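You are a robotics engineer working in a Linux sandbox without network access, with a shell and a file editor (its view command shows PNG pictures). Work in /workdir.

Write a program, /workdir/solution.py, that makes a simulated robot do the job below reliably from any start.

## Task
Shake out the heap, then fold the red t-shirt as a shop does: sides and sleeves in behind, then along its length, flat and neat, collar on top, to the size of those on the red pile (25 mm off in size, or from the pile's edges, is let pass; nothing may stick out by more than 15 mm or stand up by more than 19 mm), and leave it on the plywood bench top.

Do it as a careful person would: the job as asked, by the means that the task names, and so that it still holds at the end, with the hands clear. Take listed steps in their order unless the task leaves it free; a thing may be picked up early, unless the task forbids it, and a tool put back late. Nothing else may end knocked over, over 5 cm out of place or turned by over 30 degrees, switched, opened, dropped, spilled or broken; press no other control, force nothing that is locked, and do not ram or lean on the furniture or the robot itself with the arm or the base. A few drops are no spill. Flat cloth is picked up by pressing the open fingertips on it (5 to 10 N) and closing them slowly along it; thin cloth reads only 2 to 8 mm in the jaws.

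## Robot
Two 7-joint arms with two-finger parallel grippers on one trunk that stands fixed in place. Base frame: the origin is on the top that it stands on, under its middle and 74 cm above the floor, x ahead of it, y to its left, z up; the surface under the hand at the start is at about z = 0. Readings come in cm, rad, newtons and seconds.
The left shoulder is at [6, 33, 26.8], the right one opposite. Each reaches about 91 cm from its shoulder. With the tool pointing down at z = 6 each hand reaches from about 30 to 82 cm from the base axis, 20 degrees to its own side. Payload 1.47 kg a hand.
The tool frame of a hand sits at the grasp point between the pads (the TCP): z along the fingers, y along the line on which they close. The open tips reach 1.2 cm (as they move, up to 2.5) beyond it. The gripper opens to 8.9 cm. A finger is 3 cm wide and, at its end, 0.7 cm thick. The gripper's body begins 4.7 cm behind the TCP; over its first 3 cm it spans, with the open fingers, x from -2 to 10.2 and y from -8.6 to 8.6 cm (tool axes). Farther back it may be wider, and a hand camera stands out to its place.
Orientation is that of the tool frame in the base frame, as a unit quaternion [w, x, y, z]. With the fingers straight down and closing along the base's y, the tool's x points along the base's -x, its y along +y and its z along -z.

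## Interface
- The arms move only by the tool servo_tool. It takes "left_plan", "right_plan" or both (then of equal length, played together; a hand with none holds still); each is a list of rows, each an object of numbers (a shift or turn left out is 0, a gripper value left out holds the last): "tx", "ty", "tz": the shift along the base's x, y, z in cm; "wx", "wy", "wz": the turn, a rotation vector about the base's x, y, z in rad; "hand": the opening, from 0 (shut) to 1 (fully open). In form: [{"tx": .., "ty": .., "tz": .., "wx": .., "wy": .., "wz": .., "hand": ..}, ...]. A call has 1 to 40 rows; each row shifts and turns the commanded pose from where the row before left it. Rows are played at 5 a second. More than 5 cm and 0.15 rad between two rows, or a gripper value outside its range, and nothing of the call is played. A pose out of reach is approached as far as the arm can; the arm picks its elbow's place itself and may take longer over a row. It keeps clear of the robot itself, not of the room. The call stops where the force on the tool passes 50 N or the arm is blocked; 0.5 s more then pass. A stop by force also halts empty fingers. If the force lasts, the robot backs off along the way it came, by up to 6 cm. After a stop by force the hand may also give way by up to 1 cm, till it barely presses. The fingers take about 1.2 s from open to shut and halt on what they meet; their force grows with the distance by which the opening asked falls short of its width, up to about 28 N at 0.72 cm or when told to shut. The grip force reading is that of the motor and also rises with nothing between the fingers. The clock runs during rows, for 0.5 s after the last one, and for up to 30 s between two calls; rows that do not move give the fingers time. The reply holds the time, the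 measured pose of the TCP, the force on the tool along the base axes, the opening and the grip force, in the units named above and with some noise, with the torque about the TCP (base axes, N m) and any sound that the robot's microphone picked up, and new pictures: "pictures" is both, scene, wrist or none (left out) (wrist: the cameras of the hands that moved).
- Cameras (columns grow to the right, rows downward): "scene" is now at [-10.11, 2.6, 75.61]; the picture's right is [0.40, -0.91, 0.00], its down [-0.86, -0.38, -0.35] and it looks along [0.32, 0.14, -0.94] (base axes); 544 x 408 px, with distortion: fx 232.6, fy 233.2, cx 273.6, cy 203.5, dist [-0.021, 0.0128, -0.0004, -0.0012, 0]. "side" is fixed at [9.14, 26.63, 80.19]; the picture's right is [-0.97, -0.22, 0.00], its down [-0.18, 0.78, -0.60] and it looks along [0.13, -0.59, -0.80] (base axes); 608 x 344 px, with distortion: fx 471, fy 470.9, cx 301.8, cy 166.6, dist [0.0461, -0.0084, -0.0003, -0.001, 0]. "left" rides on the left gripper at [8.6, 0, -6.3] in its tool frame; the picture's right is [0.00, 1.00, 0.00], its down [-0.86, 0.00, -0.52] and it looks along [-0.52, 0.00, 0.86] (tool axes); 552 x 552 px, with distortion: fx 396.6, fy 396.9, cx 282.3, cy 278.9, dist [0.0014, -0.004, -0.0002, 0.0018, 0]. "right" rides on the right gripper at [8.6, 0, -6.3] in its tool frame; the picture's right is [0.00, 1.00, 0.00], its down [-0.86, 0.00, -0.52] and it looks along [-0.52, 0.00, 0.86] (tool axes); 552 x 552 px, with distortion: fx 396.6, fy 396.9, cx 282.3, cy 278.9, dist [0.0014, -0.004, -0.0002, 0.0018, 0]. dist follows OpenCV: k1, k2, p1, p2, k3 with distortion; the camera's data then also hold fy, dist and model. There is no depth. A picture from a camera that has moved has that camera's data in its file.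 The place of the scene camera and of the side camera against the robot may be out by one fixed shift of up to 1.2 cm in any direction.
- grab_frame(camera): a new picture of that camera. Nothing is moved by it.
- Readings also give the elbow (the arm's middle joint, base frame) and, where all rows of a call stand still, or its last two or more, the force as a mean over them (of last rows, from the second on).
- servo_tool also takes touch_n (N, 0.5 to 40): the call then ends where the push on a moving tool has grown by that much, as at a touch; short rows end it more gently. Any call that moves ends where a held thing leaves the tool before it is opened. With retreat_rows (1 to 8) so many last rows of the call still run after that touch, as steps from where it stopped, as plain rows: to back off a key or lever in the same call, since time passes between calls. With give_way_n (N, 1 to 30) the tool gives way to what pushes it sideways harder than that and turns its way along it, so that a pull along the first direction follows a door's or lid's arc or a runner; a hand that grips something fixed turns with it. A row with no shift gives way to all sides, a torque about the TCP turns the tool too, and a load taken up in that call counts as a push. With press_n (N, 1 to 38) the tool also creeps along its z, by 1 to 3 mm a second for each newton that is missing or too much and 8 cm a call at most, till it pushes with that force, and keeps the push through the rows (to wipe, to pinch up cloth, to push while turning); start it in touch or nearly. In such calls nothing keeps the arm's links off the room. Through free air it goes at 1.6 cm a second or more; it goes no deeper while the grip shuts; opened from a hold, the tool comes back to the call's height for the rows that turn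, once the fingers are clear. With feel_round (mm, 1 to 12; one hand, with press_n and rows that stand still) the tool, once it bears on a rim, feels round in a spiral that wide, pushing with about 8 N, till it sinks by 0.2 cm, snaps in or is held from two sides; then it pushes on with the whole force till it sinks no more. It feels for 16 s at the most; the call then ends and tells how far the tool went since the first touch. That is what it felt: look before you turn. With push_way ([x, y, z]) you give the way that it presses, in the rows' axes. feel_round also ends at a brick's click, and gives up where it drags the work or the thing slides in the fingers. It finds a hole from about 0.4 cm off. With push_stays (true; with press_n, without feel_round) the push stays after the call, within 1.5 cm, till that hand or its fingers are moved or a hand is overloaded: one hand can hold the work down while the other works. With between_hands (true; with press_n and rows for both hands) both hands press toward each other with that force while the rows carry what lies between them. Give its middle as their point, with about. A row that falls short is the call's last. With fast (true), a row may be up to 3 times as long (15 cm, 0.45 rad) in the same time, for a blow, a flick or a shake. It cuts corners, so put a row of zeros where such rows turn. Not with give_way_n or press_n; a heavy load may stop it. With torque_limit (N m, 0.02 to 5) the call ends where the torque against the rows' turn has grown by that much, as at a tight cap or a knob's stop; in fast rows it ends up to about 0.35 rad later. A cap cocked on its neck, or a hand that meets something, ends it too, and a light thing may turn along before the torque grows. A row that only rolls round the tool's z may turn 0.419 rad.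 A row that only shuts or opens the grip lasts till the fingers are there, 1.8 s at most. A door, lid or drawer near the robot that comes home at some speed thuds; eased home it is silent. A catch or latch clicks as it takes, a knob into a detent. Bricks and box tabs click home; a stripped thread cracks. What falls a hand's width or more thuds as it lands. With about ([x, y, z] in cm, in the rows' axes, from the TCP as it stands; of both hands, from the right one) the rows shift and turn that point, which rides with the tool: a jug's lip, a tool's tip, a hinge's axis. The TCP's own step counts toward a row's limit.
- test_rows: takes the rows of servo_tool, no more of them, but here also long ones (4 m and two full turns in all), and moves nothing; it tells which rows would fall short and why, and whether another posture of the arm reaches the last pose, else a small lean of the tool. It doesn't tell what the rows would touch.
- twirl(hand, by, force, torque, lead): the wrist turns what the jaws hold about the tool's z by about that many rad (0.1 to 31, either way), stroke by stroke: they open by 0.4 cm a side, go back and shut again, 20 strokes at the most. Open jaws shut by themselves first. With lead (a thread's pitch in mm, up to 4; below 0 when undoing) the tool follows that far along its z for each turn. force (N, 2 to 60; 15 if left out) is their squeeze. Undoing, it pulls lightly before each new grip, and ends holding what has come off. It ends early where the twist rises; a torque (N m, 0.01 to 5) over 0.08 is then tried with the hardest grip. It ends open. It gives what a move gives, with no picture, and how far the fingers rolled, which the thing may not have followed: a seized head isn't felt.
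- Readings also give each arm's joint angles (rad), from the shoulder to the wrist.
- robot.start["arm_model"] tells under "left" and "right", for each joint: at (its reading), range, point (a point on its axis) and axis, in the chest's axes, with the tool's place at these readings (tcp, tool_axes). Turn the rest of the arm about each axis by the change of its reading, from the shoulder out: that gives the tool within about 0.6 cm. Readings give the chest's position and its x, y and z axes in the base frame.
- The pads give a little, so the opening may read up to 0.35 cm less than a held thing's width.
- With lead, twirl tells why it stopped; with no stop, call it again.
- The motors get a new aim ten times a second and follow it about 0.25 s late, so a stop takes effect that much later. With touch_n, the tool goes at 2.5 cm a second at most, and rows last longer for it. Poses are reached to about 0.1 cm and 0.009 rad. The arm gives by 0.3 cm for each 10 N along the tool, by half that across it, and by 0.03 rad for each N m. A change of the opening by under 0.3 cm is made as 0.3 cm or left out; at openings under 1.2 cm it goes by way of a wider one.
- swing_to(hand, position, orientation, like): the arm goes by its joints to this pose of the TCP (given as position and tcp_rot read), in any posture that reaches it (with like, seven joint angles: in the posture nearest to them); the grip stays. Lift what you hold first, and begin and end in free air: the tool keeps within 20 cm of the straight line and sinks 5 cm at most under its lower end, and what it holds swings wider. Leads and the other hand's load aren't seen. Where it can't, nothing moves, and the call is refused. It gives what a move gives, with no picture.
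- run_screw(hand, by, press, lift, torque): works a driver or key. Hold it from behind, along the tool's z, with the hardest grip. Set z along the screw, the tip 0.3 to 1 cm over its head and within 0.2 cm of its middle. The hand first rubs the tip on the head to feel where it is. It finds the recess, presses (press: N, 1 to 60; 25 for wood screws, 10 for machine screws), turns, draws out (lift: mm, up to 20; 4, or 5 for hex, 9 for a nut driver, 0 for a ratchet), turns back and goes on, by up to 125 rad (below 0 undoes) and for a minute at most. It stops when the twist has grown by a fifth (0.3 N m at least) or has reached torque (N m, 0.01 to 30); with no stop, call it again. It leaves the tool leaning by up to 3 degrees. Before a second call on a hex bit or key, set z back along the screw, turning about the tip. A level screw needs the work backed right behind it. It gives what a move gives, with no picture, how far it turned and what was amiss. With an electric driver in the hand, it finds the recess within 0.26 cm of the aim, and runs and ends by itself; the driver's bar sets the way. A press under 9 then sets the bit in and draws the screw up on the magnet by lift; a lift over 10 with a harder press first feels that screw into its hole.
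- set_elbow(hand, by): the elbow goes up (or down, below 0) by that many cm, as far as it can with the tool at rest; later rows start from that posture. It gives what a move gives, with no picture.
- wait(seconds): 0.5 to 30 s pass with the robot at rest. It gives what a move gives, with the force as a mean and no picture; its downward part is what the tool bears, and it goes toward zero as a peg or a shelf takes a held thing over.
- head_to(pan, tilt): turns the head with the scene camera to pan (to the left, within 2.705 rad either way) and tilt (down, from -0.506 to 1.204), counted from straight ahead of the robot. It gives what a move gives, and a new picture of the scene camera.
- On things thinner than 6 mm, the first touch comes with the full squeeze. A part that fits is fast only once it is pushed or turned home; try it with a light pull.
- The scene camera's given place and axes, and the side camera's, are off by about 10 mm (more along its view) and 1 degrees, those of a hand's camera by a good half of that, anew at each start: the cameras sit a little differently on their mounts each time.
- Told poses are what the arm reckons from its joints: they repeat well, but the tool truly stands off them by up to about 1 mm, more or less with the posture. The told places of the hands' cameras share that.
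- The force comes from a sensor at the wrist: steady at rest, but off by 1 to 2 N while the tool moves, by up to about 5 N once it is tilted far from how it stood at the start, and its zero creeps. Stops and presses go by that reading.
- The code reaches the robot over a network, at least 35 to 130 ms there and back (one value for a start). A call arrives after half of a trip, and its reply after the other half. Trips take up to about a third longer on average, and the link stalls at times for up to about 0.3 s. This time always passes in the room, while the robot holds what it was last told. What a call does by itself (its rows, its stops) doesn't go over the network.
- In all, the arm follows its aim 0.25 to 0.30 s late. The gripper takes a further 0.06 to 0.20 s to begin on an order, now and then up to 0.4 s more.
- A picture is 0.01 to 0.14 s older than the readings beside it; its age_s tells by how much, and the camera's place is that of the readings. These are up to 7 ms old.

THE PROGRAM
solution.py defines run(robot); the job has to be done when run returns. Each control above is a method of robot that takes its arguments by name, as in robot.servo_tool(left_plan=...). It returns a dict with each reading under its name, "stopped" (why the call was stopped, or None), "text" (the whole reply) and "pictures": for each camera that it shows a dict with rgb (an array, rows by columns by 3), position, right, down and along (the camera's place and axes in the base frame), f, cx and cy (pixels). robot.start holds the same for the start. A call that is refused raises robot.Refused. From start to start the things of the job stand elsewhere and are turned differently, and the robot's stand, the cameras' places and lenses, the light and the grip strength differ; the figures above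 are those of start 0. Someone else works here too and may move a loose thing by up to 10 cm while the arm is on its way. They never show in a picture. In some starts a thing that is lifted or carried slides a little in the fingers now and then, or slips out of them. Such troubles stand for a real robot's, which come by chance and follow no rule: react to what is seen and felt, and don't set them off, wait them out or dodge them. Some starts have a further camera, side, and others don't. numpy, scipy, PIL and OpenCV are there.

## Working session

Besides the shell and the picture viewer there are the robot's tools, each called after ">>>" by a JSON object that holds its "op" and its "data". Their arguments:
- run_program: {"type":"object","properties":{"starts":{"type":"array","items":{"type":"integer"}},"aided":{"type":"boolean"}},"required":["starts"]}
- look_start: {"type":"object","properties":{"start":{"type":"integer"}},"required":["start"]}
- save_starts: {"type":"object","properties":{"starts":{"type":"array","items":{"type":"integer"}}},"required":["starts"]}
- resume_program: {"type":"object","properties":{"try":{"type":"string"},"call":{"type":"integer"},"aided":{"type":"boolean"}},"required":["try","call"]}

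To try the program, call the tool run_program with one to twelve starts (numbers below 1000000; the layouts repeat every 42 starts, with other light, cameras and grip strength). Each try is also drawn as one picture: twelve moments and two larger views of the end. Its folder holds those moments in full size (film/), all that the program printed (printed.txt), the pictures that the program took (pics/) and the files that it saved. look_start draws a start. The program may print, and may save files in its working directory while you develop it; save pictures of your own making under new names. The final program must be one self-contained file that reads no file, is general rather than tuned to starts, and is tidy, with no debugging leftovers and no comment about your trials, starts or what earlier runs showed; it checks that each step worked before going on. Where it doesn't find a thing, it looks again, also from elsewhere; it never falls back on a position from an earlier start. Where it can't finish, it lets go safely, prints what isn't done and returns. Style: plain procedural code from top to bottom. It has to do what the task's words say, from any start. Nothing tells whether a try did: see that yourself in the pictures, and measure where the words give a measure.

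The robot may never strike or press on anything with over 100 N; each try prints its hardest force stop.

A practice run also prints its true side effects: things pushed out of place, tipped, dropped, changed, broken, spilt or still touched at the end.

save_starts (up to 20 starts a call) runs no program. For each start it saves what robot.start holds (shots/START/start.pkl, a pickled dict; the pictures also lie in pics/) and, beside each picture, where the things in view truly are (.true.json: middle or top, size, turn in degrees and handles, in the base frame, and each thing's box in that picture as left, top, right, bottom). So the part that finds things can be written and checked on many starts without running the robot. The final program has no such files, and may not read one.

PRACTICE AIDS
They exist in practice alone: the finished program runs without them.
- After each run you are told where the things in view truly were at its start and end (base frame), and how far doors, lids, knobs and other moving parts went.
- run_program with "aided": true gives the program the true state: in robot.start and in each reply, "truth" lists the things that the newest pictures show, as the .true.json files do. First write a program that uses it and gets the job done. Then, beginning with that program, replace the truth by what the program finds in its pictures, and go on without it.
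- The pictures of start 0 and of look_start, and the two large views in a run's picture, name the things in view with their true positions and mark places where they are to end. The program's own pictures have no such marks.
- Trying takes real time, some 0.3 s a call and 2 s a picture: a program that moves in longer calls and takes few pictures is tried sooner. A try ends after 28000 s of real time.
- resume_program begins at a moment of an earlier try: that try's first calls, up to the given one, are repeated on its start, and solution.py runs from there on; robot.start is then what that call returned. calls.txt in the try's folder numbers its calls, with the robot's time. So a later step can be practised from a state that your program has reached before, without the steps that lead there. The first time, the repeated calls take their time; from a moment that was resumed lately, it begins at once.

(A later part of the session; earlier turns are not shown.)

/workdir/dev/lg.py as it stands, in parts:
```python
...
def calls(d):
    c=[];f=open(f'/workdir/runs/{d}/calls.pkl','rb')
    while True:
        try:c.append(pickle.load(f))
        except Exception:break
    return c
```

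```bash
cd /workdir; export OPENBLAS_NUM_THREADS=1; cat > dev/pinches.py <<'E'
import pickle,glob,sys,numpy as np,collections
def load(d):
    out=[]
    with open(d+'/calls.pkl','rb') as f:
        while True:
            try: out.append(pickle.load(f))
            except EOFError: return out
rows=[]
for d in sorted(sum((glob.glob(f'/workdir/runs/{r}_start*') for r in sys.argv[1].split()),[])):
    C=load(d)
    for i,c in enumerate(C):
        a=c.get('args') or {}
        if 'press_n' in a:
            for h in ('left','right'):
                if h+'_plan' in a and any('hand' in r for r in a[h+'_plan']):
                    nxt=C[i+1] if i+1<len(C) else c
                    later=[x for x in C[i+1:i+6]]
                    slip=any('left the tool' in (x['stopped'] or '') and h in x['stopped'] for x in later)
                    rows.append((d.split('/')[-1],i,h[0],c['tag'].split('<')[1],round(c['clock']-C[i-1]['clock'],1),C[i-1][h+'_grip_width'],c[h+'_grip_width'],c[h+'_grasp_force'],nxt[h+'_grip_width'],nxt[h+'_grasp_force'],C[i-1][h+'_position'][2],c[h+'_position'][2],C[i-1][h+'_wrist_force'][2],slip,'press_n' not in (nxt.get('args') or {}) and len((nxt.get('args') or {}).get(h+'_plan',[]))==2))
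print(len(rows))
F=np.array([r[7] for r in rows]); print(np.histogram(F,[0,2,4,6,8,12,16,20,24,30])[0]); print('dur',np.histogram([r[4] for r in rows],[0,2.8,3.5,5,7,20])[0])
for r in rows:
    if r[7]<9 or r[13]: print(*r)
for lo,hi in((0,.2),(.2,.3),(.3,.4),(.4,.5),(.5,.7),(.7,3)):
    s=[r for r in rows if lo<=r[6]<hi]; print(lo,len(s),np.round(np.percentile([r[7] for r in s],[10,50,90])) if s else '', np.round(np.percentile([r[4] for r in s],[10,50,90]),1) if s else '')
E
python3 dev/pinches.py '016'; python3 - <<'E'
exec(open('/workdir/dev/pinches.py').read().split('rows=[]')[0])
C=load('/workdir/runs/016_start11'); print(C[39]['text'][:900]); print(C[40]['text'][:400])
E
```

```text
145
[ 0  3 11  8 18 24  9 20 52]
dur [24 60  7 54  0]
016_start0 29 l take_trailing 6.3 4.49 0.43 8.0 0.36 27.5 3.12 2.8 0.0 False False
016_start0 56 r take_trailing 6.2 4.49 0.43 7.1 0.31 4.3 3.35 2.95 -0.2 False False
016_start0 66 l spread 6.3 4.49 0.48 6.8 0.41 4.0 3.27 2.97 0.2 False False
016_start0 73 r take_trailing 6.2 4.51 0.43 6.9 0.43 6.1 3.35 2.96 -0.1 False False
016_start1 49 l take_trailing 6.2 4.48 0.31 8.2 0.28 7.0 3.1 2.88 0.3 False False
016_start1 56 l pick_up 6.2 5.96 0.59 4.8 0.36 23.0 3.14 2.69 -0.2 False False
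016_start11 32 r take_trailing 6.2 4.52 0.49 6.4 0.49 6.0 3.36 2.87 -0.2 False False
016_start11 39 l spread 6.3 4.56 0.34 27.3 0.34 26.8 3.44 2.95 -0.1 True False
016_start11 39 r spread 6.3 4.45 0.42 3.0 0.11 4.4 3.18 2.9 0.4 True True
016_start11 66 r take_trailing 6.2 4.45 0.42 7.9 0.42 7.6 3.34 2.94 0.0 False False
016_start11 75 l lift_by_fold 6.2 4.52 0.53 5.3 0.49 3.5 3.56 3.03 0.0 False False
016_start17 53 l spread 6.2 4.47 0.61 5.4 0.23 21.7 3.35 3.0 0.5 False False
016_start17 60 l take_trailing 6.3 4.52 0.29 4.9 0.29 4.5 3.34 2.89 0.2 False False
016_start17 68 l spread 6.2 4.47 0.52 5.8 0.52 5.6 3.44 3.08 -0.2 True False
016_start19 28 l take_trailing 6.2 4.46 0.43 8.3 0.32 4.1 3.37 2.94 0.1 False False
016_start19 54 r take_trailing 6.2 4.54 0.4 5.5 0.32 3.4 3.38 2.94 0.3 False False
016_start19 57 l take_trailing 6.2 4.46 0.65 7.7 0.65 6.9 3.3 2.93 0.7 False False
016_start2 41 r pick_up 6.3 5.95 0.65 5.8 0.55 3.2 3.2 2.49 -0.2 False False
016_start2 44 l take_trailing 6.2 4.49 0.48 4.5 0.19 27.9 3.35 2.93 0.2 False False
016_start21 45 l take_trailing 6.3 4.54 0.47 6.9 0.43 5.7 3.42 2.87 0.7 False False
016_start21 70 r pick_up 6.3 5.98 0.43 8.5 0.36 5.7 3.46 2.95 0.6 False False
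016_start21 76 r take_trailing 6.3 4.46 0.5 3.6 0.4 5.6 2.99 2.75 0.5 False True
016_start23 46 r take_trailing 6.2 4.49 0.36 6.1 0.36 6.2 3.34 2.88 0.5 False False
016_start39 32 r take_trailing 6.3 4.44 0.4 8.2 0.36 7.5 3.34 2.94 0.2 False False
016_start6 42 l spread 6.3 4.53 0.57 4.5 0.27 21.0 3.2 3.21 2.7 False False
016_start6 51 r pick_up 6.2 6.0 0.48 3.8 0.51 2.6 3.29 2.87 0.2 False True
016_start6 59 r take_trailing 6.2 4.44 0.39 5.6 0.39 5.6 3.35 2.88 0.2 False False
016_start6 73 r take_trailing 6.3 4.56 0.33 4.9 0.27 3.8 3.47 3.04 0.2 False False
0 3 [16. 18. 25.] [2.5 2.5 5.5]
0.2 2 [ 7. 16. 26.] [3.4 4.7 6. ]
0.3 31 [ 8. 26. 28.] [2.8 3.2 6.3]
0.4 50 [ 7. 22. 28.] [2.7 3.5 6.3]
0.5 36 [ 5. 13. 17.] [2.7 6.2 6.3]
0.7 23 [13. 21. 25.] [2.6 2.9 3.3]
clock: 130.1
left_position: [40.23, 32.59, 2.95]
left_tcp_rot: [-0.055, 0.858, -0.501, -0.097]
left_wrist_force: [-1.7, -0.9, 7.4]
left_mean force: [-1.23, -0.63, 6.66]
left_wrist_torque: [-0.11, -0.03, -0.01]
left_grip_width: 0.34
left_grasp_force: 27.3
left_joint angles: [0.166, 0.089, -0.077, 2.59, -0.307, 0.614, -0.705]
left_elbow: [13.79, 32.11, 55.49]
right_position: [24.05, 13.5, 2.9]
right_tcp_rot: [0.001, 0.996, 0.089, 0.003]
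right_wrist_force: [0.9, -0.9, 6.2]
right_mean force: [0.84, -0.89, 6.65]
right_wrist_torque: [-0.03, 0.05, 0.01]
right_grip_width: 0.42
right_grasp_force: 3.0
right_joint angles: [0.63, 0.494, 0.579, 2.114, -0.452, 0.653, 1.342]
right_elbow: [18.71, -20.21, 50.5]
left joints allow a turn about the tool's z of: [2.269, -3.665]
right joints allow a turn about the tool's z of: [2.618, -4.887]
chest position: [-0.01, 0.0, 26.8]
chest axes: [[1.0, 0.0, 0.0001],
clock: 137.2
left_position: [40.23, 32.6, 2.94]
left_tcp_rot: [-0.056, 0.858, -0.501, -0.097]
left_wrist_force: [-1.5, -0.8, 7.1]
left_mean force: [-1.46, -0.75, 7.02]
left_wrist_torque: [-0.08, -0.04, -0.02]
left_grip_width: 0.34
left_grasp_force: 26.8
left_joint angles: [0.166, 0.089, -0.079, 2.59, -0.309, 0.614, -0.703]
left_elbow: [13.79, 32.11, 55.49]
right_position: [24.13, 13.59, 3.03]
righ
```

```bash
cd /workdir; export OPENBLAS_NUM_THREADS=1; grep -n -A14 -E '^def (lay|draw_taut|shake_out|lay_out|spread_out)' dev/p_015/5_cloth.py | cut -c1-190 | head -70; MOST=2 python3 dev/cuts.py 016 '0 6 11 17 21' 2>&1 | tail -3; cat dev/cuts.py | head -30
```

```text
166:def lay(robot, span, y, depth, end, jaws=None, first=()):
167-    """Lay the shirt, which hangs by depth from both hands, away from the robot, so that the hands come down at x = end."""
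168-    near = max(NEAREST, end - depth)
169-    laid = end - near + (2.5 if jaws == 1j else 0.0)
170-    forward = holding(0.7 * AHEAD - UP, 0.6, jaws)
171-    keys = [level(span, x + 1j * y, z, rating=holding(jaws=jaws)) for x, z in (*first, (near + 4, depth + 2), (near, laid))]
172-    for t, h in ((0.33, 0.755), (0.6, 0.53), (0.845, 0.27), (0.96, 0.08), (1.0, 0.0)):
173-        keys.append(level(span, near + t * (end - near) + 1j * y, 1.7 + h * (laid - 1.7), rating=forward if t > 0.5 else holding(jaws=jaws)))
174-    move(robot, *lead(keys, 7.0), pictures=DEV.get('pics', 'none'))
175-
176-
177:def shake_out(robot, shirt, cut):
178-    """Get the shirt into the hands by its two farthest ends, shake it and lay it down. Gives where it lies."""
179-    if cut:
180-        holder = ROOM["collar_hand"]
181-        sleeve = on_shirt(cut, "upper", 50.0, 37.0)
182-        pinch(robot, {holder: across_corner(*corner_of(shirt, sleeve - on_shirt(cut, "upper", 46.0, 20.0)))})
183-    elif rectangle(solid(shirt["places"]))["length"] > 55 and len(ROOM["missed"]) < 2:
184-        holder = ROOM["hem_hand"]
185-        ROOM["missed"].append(corner_of(shirt, -1.0)[0])
186-        pinch(robot, {holder: across_corner(*corner_of(shirt, -1.0))})
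187-    else:
188-        holder = OTHER[pick_up(robot, shirt)]
189-        take_lowest(robot, OTHER[holder])
190-    log_grip(holder)  # DEV
191-    ROOM["missed"].clear()
== 21 53
  cuts [(101, [0.65, 0.98]), (68, [0.93, 0.9]), (49, [0.81, 0.36])]
  shoulders [(20.1, 'left'), (1.1, 'left'), (4.2, 'right'), (14.7, 'right')]
"""python3 dev/cuts.py RUN 'starts' -> top views of every look with the fitted outline"""
exec(open('/workdir/dev/tops.py').read().split("if __name__")[0])
ims=[]; step=float(os.environ.get('STEP',0.28))
for s in sys.argv[2].split():
    run_=sys.argv[1]
    if ':' in s: run_,s=s.split(':')
    calls=open_run(f'{run_}_start{s}')
    ns=[r['n'] for r in calls if 'look_down' in r['tag'] and ('left' in r['pictures'] or 'right' in r['pictures'])][int(os.environ.get('SKIP',1)):][:int(os.environ.get('MOST',9))]
    for n in ns:
        r=calls[n]; at_call(calls,n); ROOM.update(r['ROOM']); ROOM['boxes']={k:v for k,v in ROOM['boxes'].items()}
        if r['T']: DEV['truth']['red t-shirt']=r['T']
        ps=[p for c,p in r['pictures'].items() if c in HANDS]
        sh=shirt_in(ps)
        if not sh: continue
        print('==',s,n)
        c=sh['places'].mean().imag; im=top(r,step=step,yr=(c+45,c-45))
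        cut=read_cut(sh)
        def px(z): return int((c+45-z.imag)/step),int((76-z.real)/step)
        if cut:
            o,t=cut['origin'],cut['turn']
            hold=shoulder_grips(sh,cut)
            if hold:
                for h,(z,j) in hold[1].items():
                    cv2.line(im,px(z-2.2*j),px(z+2.2*j),(255,255,255) if h==hold[0] else (0,0,0),3); cv2.putText(im,h[0].upper(),px(z+3),0,0.5,(255,255,0),1)
            for z in o+t*OUTLINE[::2]: cv2.circle(im,px(z),1,(0,255,0),-1)
            
        ims.append(label(im,f'{s} #{n} '+(str(cut.get('note','')) if cut else '')))
sheet(ims,int(os.environ.get('COLS',6)))
```

View /workdir/dev/t.png

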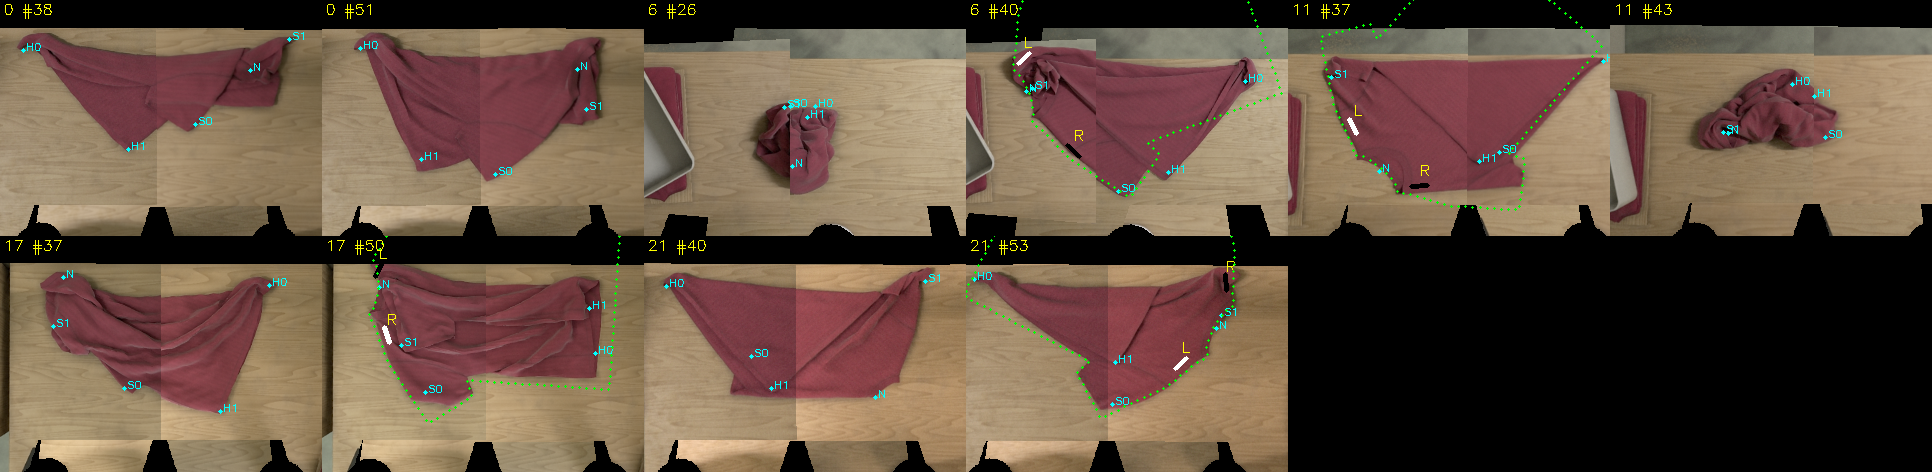

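```bash
cd /workdir; sed -n '135,165p;191,202p' dev/p_015/5_cloth.py | cut -c1-190
```

```text
        tip, inward = corner_of(shirt, -travel)
        log('  corner', np.round(tip, 1))  # DEV
        try:
            pinch(robot, {hand: across_corner(tip, inward)})
            log_grip(hand)  # DEV
            return abs(end - tip) + height - 3
        except Mishap:
            if not tries_left:
                raise
            first = [{"open": {hand: 3.5}, "rows": 3}, {hand: shifted(hand, 9 * UP), "step": 4.5}]


def level(span, place, height, **more):
    """A key with both hands level, span apart."""
    return dict({hand: solid(place + 0.5j * SIDE[hand] * span, height) for hand in HANDS}, **more)


def shake(robot, span, place, height):
    """Raise the shirt in both hands, span apart at first, draw it taut and shake it. Gives the length of the held edge."""
    move(robot, *lead([level(span, place, height), level(span + 16, place, height, step=99.0)], 8.0)[:-1])
    apart = {hand: shifted(hand, min(14.0, 41.0 - span / 2) * SIDE[hand] * LEFT) for hand in HANDS}
    move(robot, dict(apart, step=0.5), touch_n=3.0, pictures='scene')
    length = np.linalg.norm(tips("left") - tips("right"))
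    log('  length', round(length, 1))  # DEV
    jerks = [dict({hand: shifted(hand, -by * SIDE[hand] * LEFT + dz * UP) for hand in HANDS}, step=14.0) for by, dz in ((4, -10), (1, 0))]
    move(robot, *jerks * 2, {})
    if not all(map(holds, HANDS)):
        raise Mishap("the shirt slipped while it was shaken")
    return length


    ROOM["missed"].clear()
    span = np.clip(take_lowest(robot, holder) - 16.0, 40.0, 60.0)
    y = np.clip(0.0, *ROOM["free"] + [38, -38])
    span = shake(robot, span, 42.0 + 1j * y, 58.0)
    lay(robot, span - 1.5, y, 37.0, min(60.0, ROOM["side_fold"] - 3.0), first=[(28.0, 52.0)])
    return 43.0 + 1j * y


# ---------------------------------------------------------------- folding

def turn_over(robot, shirt, cut):
    """Lift the shirt by the line of its open side's fold and lay it on its other face, with that side folded in on top.
```

```bash
cd /workdir; export OPENBLAS_NUM_THREADS=1; ls runs | grep 015 | tr '\n' ' '; sed -n '203,226p' dev/p_015/5_cloth.py | cut -c1-170; sed -n '1,32p' dev/p_015/x_full.py | cut -c1-150; SKIP=1 COLS=8 STEP=0.36 python3 dev/tops.py 015 "$(ls runs | grep 015 | sed 's/015_start//; s/$/:@look_down/' | tr '\n' ' ')"
```

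```text
015_start0 015_start1 015_start11 015_start15 015_start17 015_start19 015_start2 015_start21 015_start23 015_start39 015_start5 015_start6 
    Gives the directions in which the hands are to let go.
    """
    hem, collar, way, line = ROOM["hem_hand"], ROOM["collar_hand"], ROOM["way"], ROOM["size"][1] / 2
    end, y = ROOM["side_fold"] - 2.0, ROOM["middle"] - way
    along, inward = cut["upper"][1], -1j * cut["side"] * cut["upper"][1]
    lengthwise = DEV['var']['jaws'] == 'y'
    if lengthwise:
        grips = {collar: (on_shirt(cut, "upper", 61.9, line + 1.5), -along)}
    else:
        grips = {collar: (on_shirt(cut, "upper", 63.0, line + 2.25), inward)}
    if not cut["lower"]:
        tip, toward = corner_of(shirt, -along - 0.5 * inward)
        pinch(robot, {collar: (on_shirt(cut, "upper", 63.0, line), inward), hem: across_corner(tip, toward)})
        log_grip(hem)  # DEV
        span = shake(robot, min(abs(flat(tips(hem) - tips(collar))), 60.0) - 2.0, 36.0 + 1j * y, 62.0)
        lay(robot, span - 1.5, y, 50.0, end, first=[(27.0, 59.0)])
        return None
    if lengthwise:
        grips[hem] = on_shirt(cut, "lower", 2.5, line + 1.5), cut["lower"][1]
    else:
        grips[hem] = on_shirt(cut, "lower", 1.9, line + 2.25), inward
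    pinch(robot, grips, give=True)
    span = abs(flat(tips(hem) - tips(collar))) + DEV['var']['stretch']


def run(robot):
    robot = Logged(robot)
    NOW.update(robot.start)
    rng = np.random.default_rng(int(robot.start['pictures']['scene']['rgb'].sum()))
    DEV['var'] = dict(jaws=str(rng.choice(['x', 'y'])), stretch=float(rng.choice([0.5, 1.5])), opening=float(rng.choice([3.6, 4.5])), arc=float(rng.ch
                      inset=float(rng.choice([2.3, 3.5])), peak=float(rng.choice([4, 9, 16])))
    DEV['split'] = dict(fold_near_side=2, fold_length=3)
    log(DEV['var'])
    ROOM.update(arms=robot.start["arm_model"], rounds=0, missed=[], low=np.array([-20., -60, -0.5]), high=np.array([66., 51, 200]), boxes={'pole': (np
    for hand in sorted(HANDS, key=lambda hand: SIDE[hand] * pose(hand)[0][1]):
        swing(robot, hand, *rest_pose(hand))
    survey(robot)
    plan_work()
    basket, pile = ROOM['basket'], ROOM['pile']
    home, parked = move_basket(robot, basket['middle'], at_height(pile['middle'], pile['top'] + 1.0))
    set_box('basket', basket['corners'] + (parked - basket['middle'])[:2], parked[2] + basket['top'])
    NOW.update(robot.head_to(pan=np.radians(0.4 * ROOM['middle']), tilt=0.8))
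    del ROOM['boxes']['heap']
    DEV['pics'] = 'both'
    t0, r0 = NOW['clock'], _time.time()
    near, away, lays = ROOM['heap'], None, 0
    spread = ROOM['side_fold'] - 22.0 + 1j * ROOM['middle']
    for _ in range(40):
        try:
            shirt, by_line, away = find_shirt(robot, near, away), away is not None, None
            if _time.time() - r0 > DEV.get('cap', 3900): break
            cut = read_cut(shirt)
            if not cut or cut['upper'][1].imag * ROOM['way'] < 0.2:
                near = shake_out(robot, shirt, cut)
                continue
```

View /workdir/dev/t.png

```text
read_image /workdir/dev/t.png failed: ret.returncode=1, ret.stderr=b'convert: the picture is 1872x6256 pixels; each side may be at most 4096\n'
```

```bash
cd /workdir; ls; ls dev dev/p; wc -l dev/p/* dev/x_full.py; cat dev/mk.sh; cat dev/mm.sh
```

```text
dev
pics
runs
shots
solution.py
start0
dev:
base.py
brief.py
col.py
corners.py
cuts.py
devhead.py
e1.py
e2.py
e3.py
f1.py
f2.py
f3.py
f4.py
fit.py
fitnull.py
gaps.py
hang.py
k1.py
kin.py
lg.py
lib0.py
lib1.py
looks.py
mk.sh
mm.sh
mock.py
mock0.py
mont.py
old2_4_cloth.py
old_4_cloth.py
p
p_015
patch_full.py
patch_survey.py
pinches.py
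replay.py
scenes0.png
scenes16.png
scenes32.png
sol_012.py
summ.py
t.png
t1.py
t_a.png
tops.py
x_full.py
x_pinch.py
x_survey.py

dev/p:
0_head.py
1_arms.py
2_eyes.py
3_survey.py
4_shirt.py
5_cloth.py
   50 dev/p/0_head.py
  272 dev/p/1_arms.py
  123 dev/p/2_eyes.py
  196 dev/p/3_survey.py
  170 dev/p/4_shirt.py
  333 dev/p/5_cloth.py
   68 dev/x_full.py
 1212 total
#!/bin/bash
# dev/mk.sh tail.py  -> solution.py with the dev logging
cd /workdir; cat dev/p/0_head.py dev/devhead.py dev/p/[1-8]_*.py "$@" > solution.py
#!/bin/bash
cd /workdir; for s in "$@"; do echo "== $s"; timeout 200 python3 dev/mock.py $s /workdir/dev/patch_full.py 2>&1 | tail -3; grep -E '!!|WARN|MISHAP' /tmp/mock/log.txt | sed "s/'//g" | cut -c1-170| head -${N:-14}; grep '^#' /tmp/mock/log.txt | tail -1; done
```

```bash
cd /workdir; cat dev/p/0_head* dev/p/1_arms*
```

```text
"""Shake out the red t-shirt and fold it to the size of the shirts on the red pile.

Lengths are in cm, places in the base frame.
"""
from itertools import product

import cv2
import numpy as np
from scipy.spatial.transform import Rotation

HANDS = ("left", "right")
SIDE = {"left": 1, "right": -1}
OTHER = {"left": "right", "right": "left"}
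UP = np.array([0.0, 0.0, 1.0])
FULL_OPENING = 8.88
LENGTH = 68.7    # of the t-shirt
NEAREST = 19.0   # how close to the trunk the hands can hold it up

NOW = {}    # the robot's latest readings
ROOM = {}   # what is known of the bench and the things on it


class Mishap(Exception):
    """A step did not work; the text says how."""


def unit(v):
    return v / (np.linalg.norm(v, axis=-1, keepdims=True) + 1e-9)


def dot(a, b):
    return (a * b).sum(-1)


def over(v):
    return np.maximum(v, 0.0)


def angle(a, b):
    return np.degrees(np.arccos(np.clip(dot(unit(np.asarray(a, float)), unit(np.asarray(b, float))), -1, 1)))


def between(value, limits, margin):
    """The value nearest to the given one that keeps a margin from both limits, or else their middle."""
    return float(np.clip(value, min(limits[0] + margin, np.mean(limits)), max(limits[1] - margin, np.mean(limits))))


def at_height(p, z):
    return np.array([p[0], p[1], z], float)


# ---------------------------------------------------------------- choosing poses

def tool_axes(yaw, tilt, roll):
    """The fingers lean by tilt toward the heading yaw; at roll 0 the camera is on that side."""
    angles = np.stack(np.broadcast_arrays(yaw, 180.0 - tilt, roll + 180.0), -1).reshape(-1, 3)
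    return Rotation.from_euler("ZYZ", angles, degrees=True).as_matrix()


AXES = np.concatenate([tool_axes(np.arange(0, 360, 10), 0, 0),
                       tool_axes(*np.meshgrid(np.arange(0, 360, 15), np.r_[20, 13:105:13], np.arange(0, 360, 30)))])
CAMERA_SIDE, JAW_LINE, FINGERS = AXES[:, :, 0], AXES[:, :, 1], AXES[:, :, 2]
HAND_BALLS = np.array([[0, 0, -24.6], [0, 0, -18], [0, 0, -12], [-6, 0, -11], [10, 0, -8], [0, 4, -6], [0, -4, -6], [0, 0, -0.5]])
BALL_RADII = np.array([7.0, 7.5, 9.5, 7.5, 6.5, 6.0, 5.5, 5.0, 5.0, 3.0, 3.5, 3.0, 3.0, 1.5])


def shoulder_of(hand):
    return np.array([6.0, 33.0 * SIDE[hand], 26.8])


def arm_balls(hand, elbow, wrist, p, R):
    """The middles of balls that cover an arm, from the shoulder to the fingers."""
    upper = [shoulder_of(hand) + t * (elbow - shoulder_of(hand)) for t in (0.3, 0.65, 1)]
    lower = [elbow + t * (wrist - elbow) for t in (0.35, 0.7, 1)]
    return np.concatenate([np.stack(upper + lower, -2), p[..., None, :] + HAND_BALLS @ np.swapaxes(R, -1, -2)], -2)


def into_walls(balls):
    radii = BALL_RADII[:, None]
    return (over(ROOM["low"] + radii - balls) + over(balls + radii - ROOM["high"])).max((-1, -2))


def into_things(balls):
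    return sum(over(BALL_RADII - np.linalg.norm(over(low - balls) + over(balls - high), axis=-1))[..., 3:].max(-1)
               for low, high in ROOM["boxes"].values())


def into_each_other(balls, others):
    squares = dot(balls, balls)[..., None] - 2 * balls @ np.swapaxes(others, -1, -2) + dot(others, others)[..., None, :]
    gaps = np.sqrt(over(squares)) - BALL_RADII[:, None] - BALL_RADII
    return over(2.0 - gaps.min((-1, -2)))


def posture(hand, p, R):
    """For tool poses, with the elbow up: the arm's balls, the span from shoulder to wrist and the joint angles."""
    upper_arm, forearm = 29.77, 35.12
    along = R[..., 2]
    reach = p - 24.65 * along - shoulder_of(hand)
    fore, offset = unit(p - shoulder_of(hand)) - 0.5 * UP, 0.0
    for _ in range(8):
        offset = unit(offset + 2.0 * unit(fore - dot(fore, along)[..., None] * along))
        wrist = reach - 7.6 * offset
        span = np.linalg.norm(wrist, axis=-1)
        out = unit(wrist * [1, 1, 0])
        s = np.clip(span, 8.0, upper_arm + forearm - 0.04)
        rise = np.arcsin(wrist[..., 2] / span) + np.arccos((upper_arm ** 2 + s * s - forearm ** 2) / (2 * upper_arm * s))
        pitch = rise - np.arccos((s * s - upper_arm ** 2 - forearm ** 2) / (2 * upper_arm * forearm)) - 0.2225
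        fore = np.cos(pitch)[..., None] * out + np.sin(pitch)[..., None] * UP
    elbow = upper_arm * (np.cos(rise)[..., None] * out + np.sin(rise)[..., None] * UP)
    hinge, across = np.cross(along, offset), np.cross(out, UP)
    sense = -SIDE[hand]
    joints = np.stack([sense * np.arctan2(out[..., 1], out[..., 0]), 1.3935 - rise, 0 * rise, rise - pitch + 0.1775,
                       sense * np.arctan2(dot(np.cross(across, hinge), fore), dot(across, hinge)),
                       np.arccos(np.clip(dot(fore, along), -1, 1)),
                       sense * np.arctan2(dot(np.cross(offset, R[..., 0]), along), dot(offset, R[..., 0]))], -1)
    return arm_balls(hand, shoulder_of(hand) + elbow, shoulder_of(hand) + wrist, p, R), span, joints


def strain(hand, p, R):
    """How far tool poses go beyond the arm's easy range or into the room and its things; with their balls and joint angles."""
    balls, span, joints = posture(hand, p, R)
    cost = into_walls(balls) + into_things(balls) + 0.1 * over(span - 57.0) + 2 * over(span - 62.5) + over(21.0 - span)
    cost += 0.3 * over(-3.0 - balls[..., 2, 0]) + 0.2 * over(24.0 - np.linalg.norm((balls[..., 5, :] - shoulder_of(hand))[..., :2], axis=-1))
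    cost += 10 * (over(abs(joints[..., [0, 4, 6]]) - [2.2, 2.0, 2.5]).sum(-1) + over(abs(joints[..., 5] - 1.45) - 0.9))
    return cost, balls, joints


def options_at(hand, point, dislike, offset, count):
    """The best poses that bring the tool's point offset to point. dislike rates each of AXES, in degrees."""
    allowed = dislike < dislike.min() + 90
    R = AXES[allowed]
    p = np.asarray(point, float) - R @ np.asarray(offset, float)
    cost, balls, joints = strain(hand, p, R)
    cost = dislike[allowed] + 25 * cost + 3 * abs(joints[:, 6])
    best = np.argsort(cost)[:count]
    return {"p": p[best], "R": R[best], "cost": cost[best], "balls": balls[best], "joints": joints[best]}


def easiest_way(hand, stations, others, effort):
    """Which of the options to take at each station, for little strain and little joint travel, clear of the other arm."""
    before, total, links = posture(hand, *pose(hand))[2][None], np.zeros(1), []
    before[0, 6] = NOW[hand + "_joint angles"][6]
    for station, other in zip(stations, others):
        joints = station["joints"]
        costs = total + effort * (dot(joints, joints)[:, None] - 2 * joints @ before.T + dot(before, before))
        links.append(costs.argmin(1))
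        before, total = joints, costs.min(1) + station["cost"] + (0 if other is None else 25 * into_each_other(station["balls"], other))
    picks = [total.argmin()]
    for link in links[:0:-1]:
        picks.insert(0, link[picks[0]])
    return picks


def choose_poses(ways, dislikes, offset=(0, 0, 0), effort=3.0):
    """Legs that lead a point of each tool through the points of its way. dislikes holds, by hand, a rating for each point."""
    stations = {hand: [options_at(hand, *at, offset, 300) for at in zip(ways[hand], dislikes[hand])] for hand in ways}
    count = len(next(iter(ways.values())))
    balls = {hand: [None if hand in ways else posture(hand, *pose(hand))[0]] * count for hand in HANDS}
    legs = [{} for _ in range(count)]
    for hand in (list(ways) * 2)[:2 * len(ways) - 1]:
        for k, pick in enumerate(easiest_way(hand, stations[hand], balls[OTHER[hand]], effort)):
            legs[k][hand], balls[hand][k] = (stations[hand][k]["p"][pick], stations[hand][k]["R"][pick]), stations[hand][k]["balls"][pick]
    return legs


def choose_pose(hand, point, dislike, offset=(0, 0, 0)):
    station = options_at(hand, point, dislike, offset, 100)
    pick = easiest_way(hand, [station], [None], 3.0)[0]
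    return station["p"][pick], station["R"][pick]


def off_line(directions, line):
    return 90 - abs(90 - angle(directions, line))


def easy_pose(hand, point):
    """A pose with the fingers as far down as is easy and the camera on the side away from the shoulder."""
    out = unit((np.asarray(point) - shoulder_of(hand)) * [1, 1, 0])
    return choose_pose(hand, point, 0.5 * angle(FINGERS, -UP) + off_line(JAW_LINE, np.cross(out, UP)))


def rest_pose(hand):
    return easy_pose(hand, (43.0, 31.0 * SIDE[hand], 34.0))


# ---------------------------------------------------------------- moving

DETOURS = np.array([[0, 0, 0], [6, 0, 0], [13, 0, 0], [-7, 0, 0], [0, 0, 10], [4, 10, 0], [4, -10, 0]], float)


def pose(hand):
    w, x, y, z = NOW[hand + "_tcp_rot"]
    return np.array(NOW[hand + "_position"], float), Rotation.from_quat([x, y, z, w]).as_matrix()


def shifted(hand, by):
    p, R = pose(hand)
    return p + by, R


def holds(hand):
    return 0.1 < NOW[hand + "_grip_width"] < 2.5 and NOW[hand + "_grasp_force"] > 2


def turn_about(axis, angles):
    K = np.cross(np.eye(3), axis)
    return np.eye(3) + np.sin(angles)[..., None, None] * K + (1 - np.cos(angles))[..., None, None] * (K @ K)


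def chain(hand, joints):
    """For rows of joint angles: the tool's pose, and a point on each joint's axis and that axis."""
    model = ROOM["arms"][hand]
    R, t = np.eye(3), np.zeros((len(joints), 3)) + NOW["chest position"]
    points, axes = [], []
    for point, axis, change in zip(np.array(model["point"]), unit(np.array(model["axis"])), (joints - model["at"]).T):
        points.append(t + R @ point)
        R = R @ turn_about(axis, change)
        axes.append(R @ axis)
        t = points[-1] - R @ point
    return t + R @ np.array(model["tcp"]), R @ np.transpose(model["tool_axes"]), np.stack(points, 1), np.stack(axes, 1)


def rehearse(hand, joints, p, R):
    """Follow paths as the arm's servo does. Gives, along each, the joint angles, the balls and the shortfall."""
    joints = np.tile(joints, (len(p), 1))
    low, high = np.transpose(ROOM["arms"][hand]["range"])
    trace = []
    for k in range(p.shape[1]):
        for _ in range(2):
            tcp, axes_now, points, axes = chain(hand, joints)
            error = np.c_[p[:, k] - tcp, 15 * np.cross(axes_now, R[:, k], axis=1).sum(-1)]
            J = np.concatenate([np.cross(axes, tcp[:, None] - points), 30 * axes], -1)
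            step = J @ np.linalg.solve(J.swapaxes(1, 2) @ J + np.eye(6), error[..., None])
            joints = np.clip(joints + np.clip(step[..., 0], -0.4, 0.4), low + 0.1, high - 0.03)
        trace.append((joints, arm_balls(hand, points[:, 3], points[:, 5], p[:, k], R[:, k]), np.linalg.norm(error, axis=1)))
    return [np.stack(item, 1) for item in zip(*trace)]


def route(start, goal, detour, long_way, n):
    """n + 1 poses from start to goal, bent aside by detour, the tool rolling the short or the long way round."""
    t = np.linspace(0, 1, n + 1)
    p = start[0] + np.outer(t, goal[0] - start[0]) + np.outer(4 * t * (1 - t), detour)
    fingers = start[1][:, 2], goal[1][:, 2]
    leaning = turn_about(unit(np.cross(*fingers)), t * np.radians(angle(*fingers))) @ start[1]
    rest = leaning[-1].T @ goal[1]
    roll = np.arctan2(rest[1, 0], rest[0, 0])
    return p, leaning @ turn_about(UP, t * (roll - long_way * np.copysign(2 * np.pi, roll)))


def row_count(way, step):
    p, R = way
    turn = np.sqrt(((R[1:] - R[:-1]) ** 2).sum((1, 2)) / 2).max() * (len(p) - 1)
    return int(np.ceil(max(np.linalg.norm(np.diff(p, axis=0), axis=1).max() * (len(p) - 1) / step, turn / 0.33, 0.01) - 1e-6))


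def plan_leg(at, joints, leg):
    """The rows of one leg for both hands. at and joints, the state before it, are brought up to date."""
    goal = {hand: leg.get(hand, at[hand]) for hand in HANDS}
    ways, traces, costs = {}, {}, {}
    for hand in HANDS:
        free = hand in leg and "step" not in leg
        rolls = (0, 1) if dot(at[hand][1][:, 0], goal[hand][1][:, 0]) < 0.5 else (0,)
        ways[hand] = [(detour, long_way) for detour in DETOURS[:None if free else 1] for long_way in rolls]
    n = 1 + max(row_count(route(at[hand], goal[hand], *ways[hand][-1], 12), 7.0) for hand in HANDS)
    for hand in HANDS:
        p, R = map(np.array, zip(*[route(at[hand], goal[hand], *way, n) for way in ways[hand]]))
        traces[hand] = _, balls, short = rehearse(hand, joints[hand], p[:, 1:], R[:, 1:])
        trouble = 3 * into_walls(balls) + into_things(balls) + over(short - 1.0) + 0.3 * over(-6.0 - balls[..., 2, 0])
        costs[hand] = trouble.sum(1) + [0.06 * np.linalg.norm(detour) + long_way for detour, long_way in ways[hand]]
    clash = into_each_other(traces["left"][1][:, None], traces["right"][1][None]).sum(-1)
    total = costs["left"][:, None] + costs["right"] + clash
    best = dict(zip(HANDS, np.unravel_index(total.argmin(), total.shape)))
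    n = max([leg.get("rows", 1)] + [row_count(route(at[hand], goal[hand], *ways[hand][best[hand]], 12), leg.get("step", 9.0)) for hand in HANDS])
    rows = {}
    for hand in HANDS:
        depth = into_walls(traces[hand][1][best[hand]])
        log_plan(hand, depth, traces[hand][2][best[hand]], traces[hand][1][best[hand]], clash[best['left'], best['right']], ways[hand][best[hand]])  # DEV
        if depth.max() > max(3.0, depth[0] + 0.5):
            raise Mishap(f"the {hand} arm has no room")
        p, R = route(at[hand], goal[hand], *ways[hand][best[hand]], n)
        steps = np.c_[np.diff(p, axis=0), Rotation.from_matrix(R[1:] @ R[:-1].swapaxes(1, 2)).as_rotvec()]
        rows[hand] = [dict(zip(("tx", "ty", "tz", "wx", "wy", "wz"), step)) for step in steps.tolist()]
        if hand in leg.get("open", {}):
            rows[hand][0]["hand"] = float(leg["open"][hand] / FULL_OPENING)
        at[hand], joints[hand] = goal[hand], traces[hand][0][best[hand], -1]
    return rows


def swing(robot, hand, p, R):
    """Swing an arm to a pose, into the posture with the elbow up and the wrist unwound."""
    x, y, z, w = Rotation.from_matrix(R).as_quat().tolist()
    NOW.update(robot.swing_to(hand=hand, position=p.tolist(), orientation=[w, x, y, z], like=posture(hand, p, R)[2].tolist()))


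def move(robot, *legs, pictures="none", **options):
    """Play legs one after the other and return the new pictures.

    A leg holds a pose under each moving hand's name. It may hold "open" (the opening, by hand), "rows" (their least
    number) and "step" (cm a row; such a leg is kept straight).
    """
    for hand in HANDS:
        if abs(NOW[hand + "_joint angles"][2]) > 1.5 and pose(hand)[0][2] > 20 and not holds(hand):
            swing(robot, hand, *pose(hand))
        sag = posture(hand, *pose(hand))[0][2] - NOW[hand + "_elbow"]
        if np.linalg.norm(sag) > 11.0 and sag[2] > 1.5:
            NOW.update(robot.set_elbow(hand=hand, by=float(sag[2])))
    at = {hand: pose(hand) for hand in HANDS}
    joints = {hand: np.array(NOW[hand + "_joint angles"]) for hand in HANDS}
    plans = {hand: [] for hand in HANDS if any(hand in leg or hand in leg.get("open", {}) for leg in legs)}
    for leg in legs:
        rows = plan_leg(at, joints, leg)
        for hand in plans:
            plans[hand] += rows[hand]
    count = max(map(len, plans.values()))
    for first in range(0, count, 40):
        part = {hand + "_plan": rows[first:first + 40] for hand, rows in plans.items()}
        fast = any(np.linalg.norm([row["tx"], row["ty"], row["tz"]]) > 4.99
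                   or np.linalg.norm([row["wx"], row["wy"], row["wz"]]) > 0.149 for rows in part.values() for row in rows)
        NOW.update(robot.servo_tool(**part, **options, fast=fast, pictures=pictures if first + 40 >= count else "none"))
        if NOW["stopped"] and not ("touch_n" in options and "as much as was asked" in NOW["stopped"]):
            raise Mishap("a move " + NOW["stopped"].split(";")[0])
    return {name: dict(picture, name=name, readings=dict(NOW, pictures=None)) for name, picture in NOW["pictures"].items()}
```

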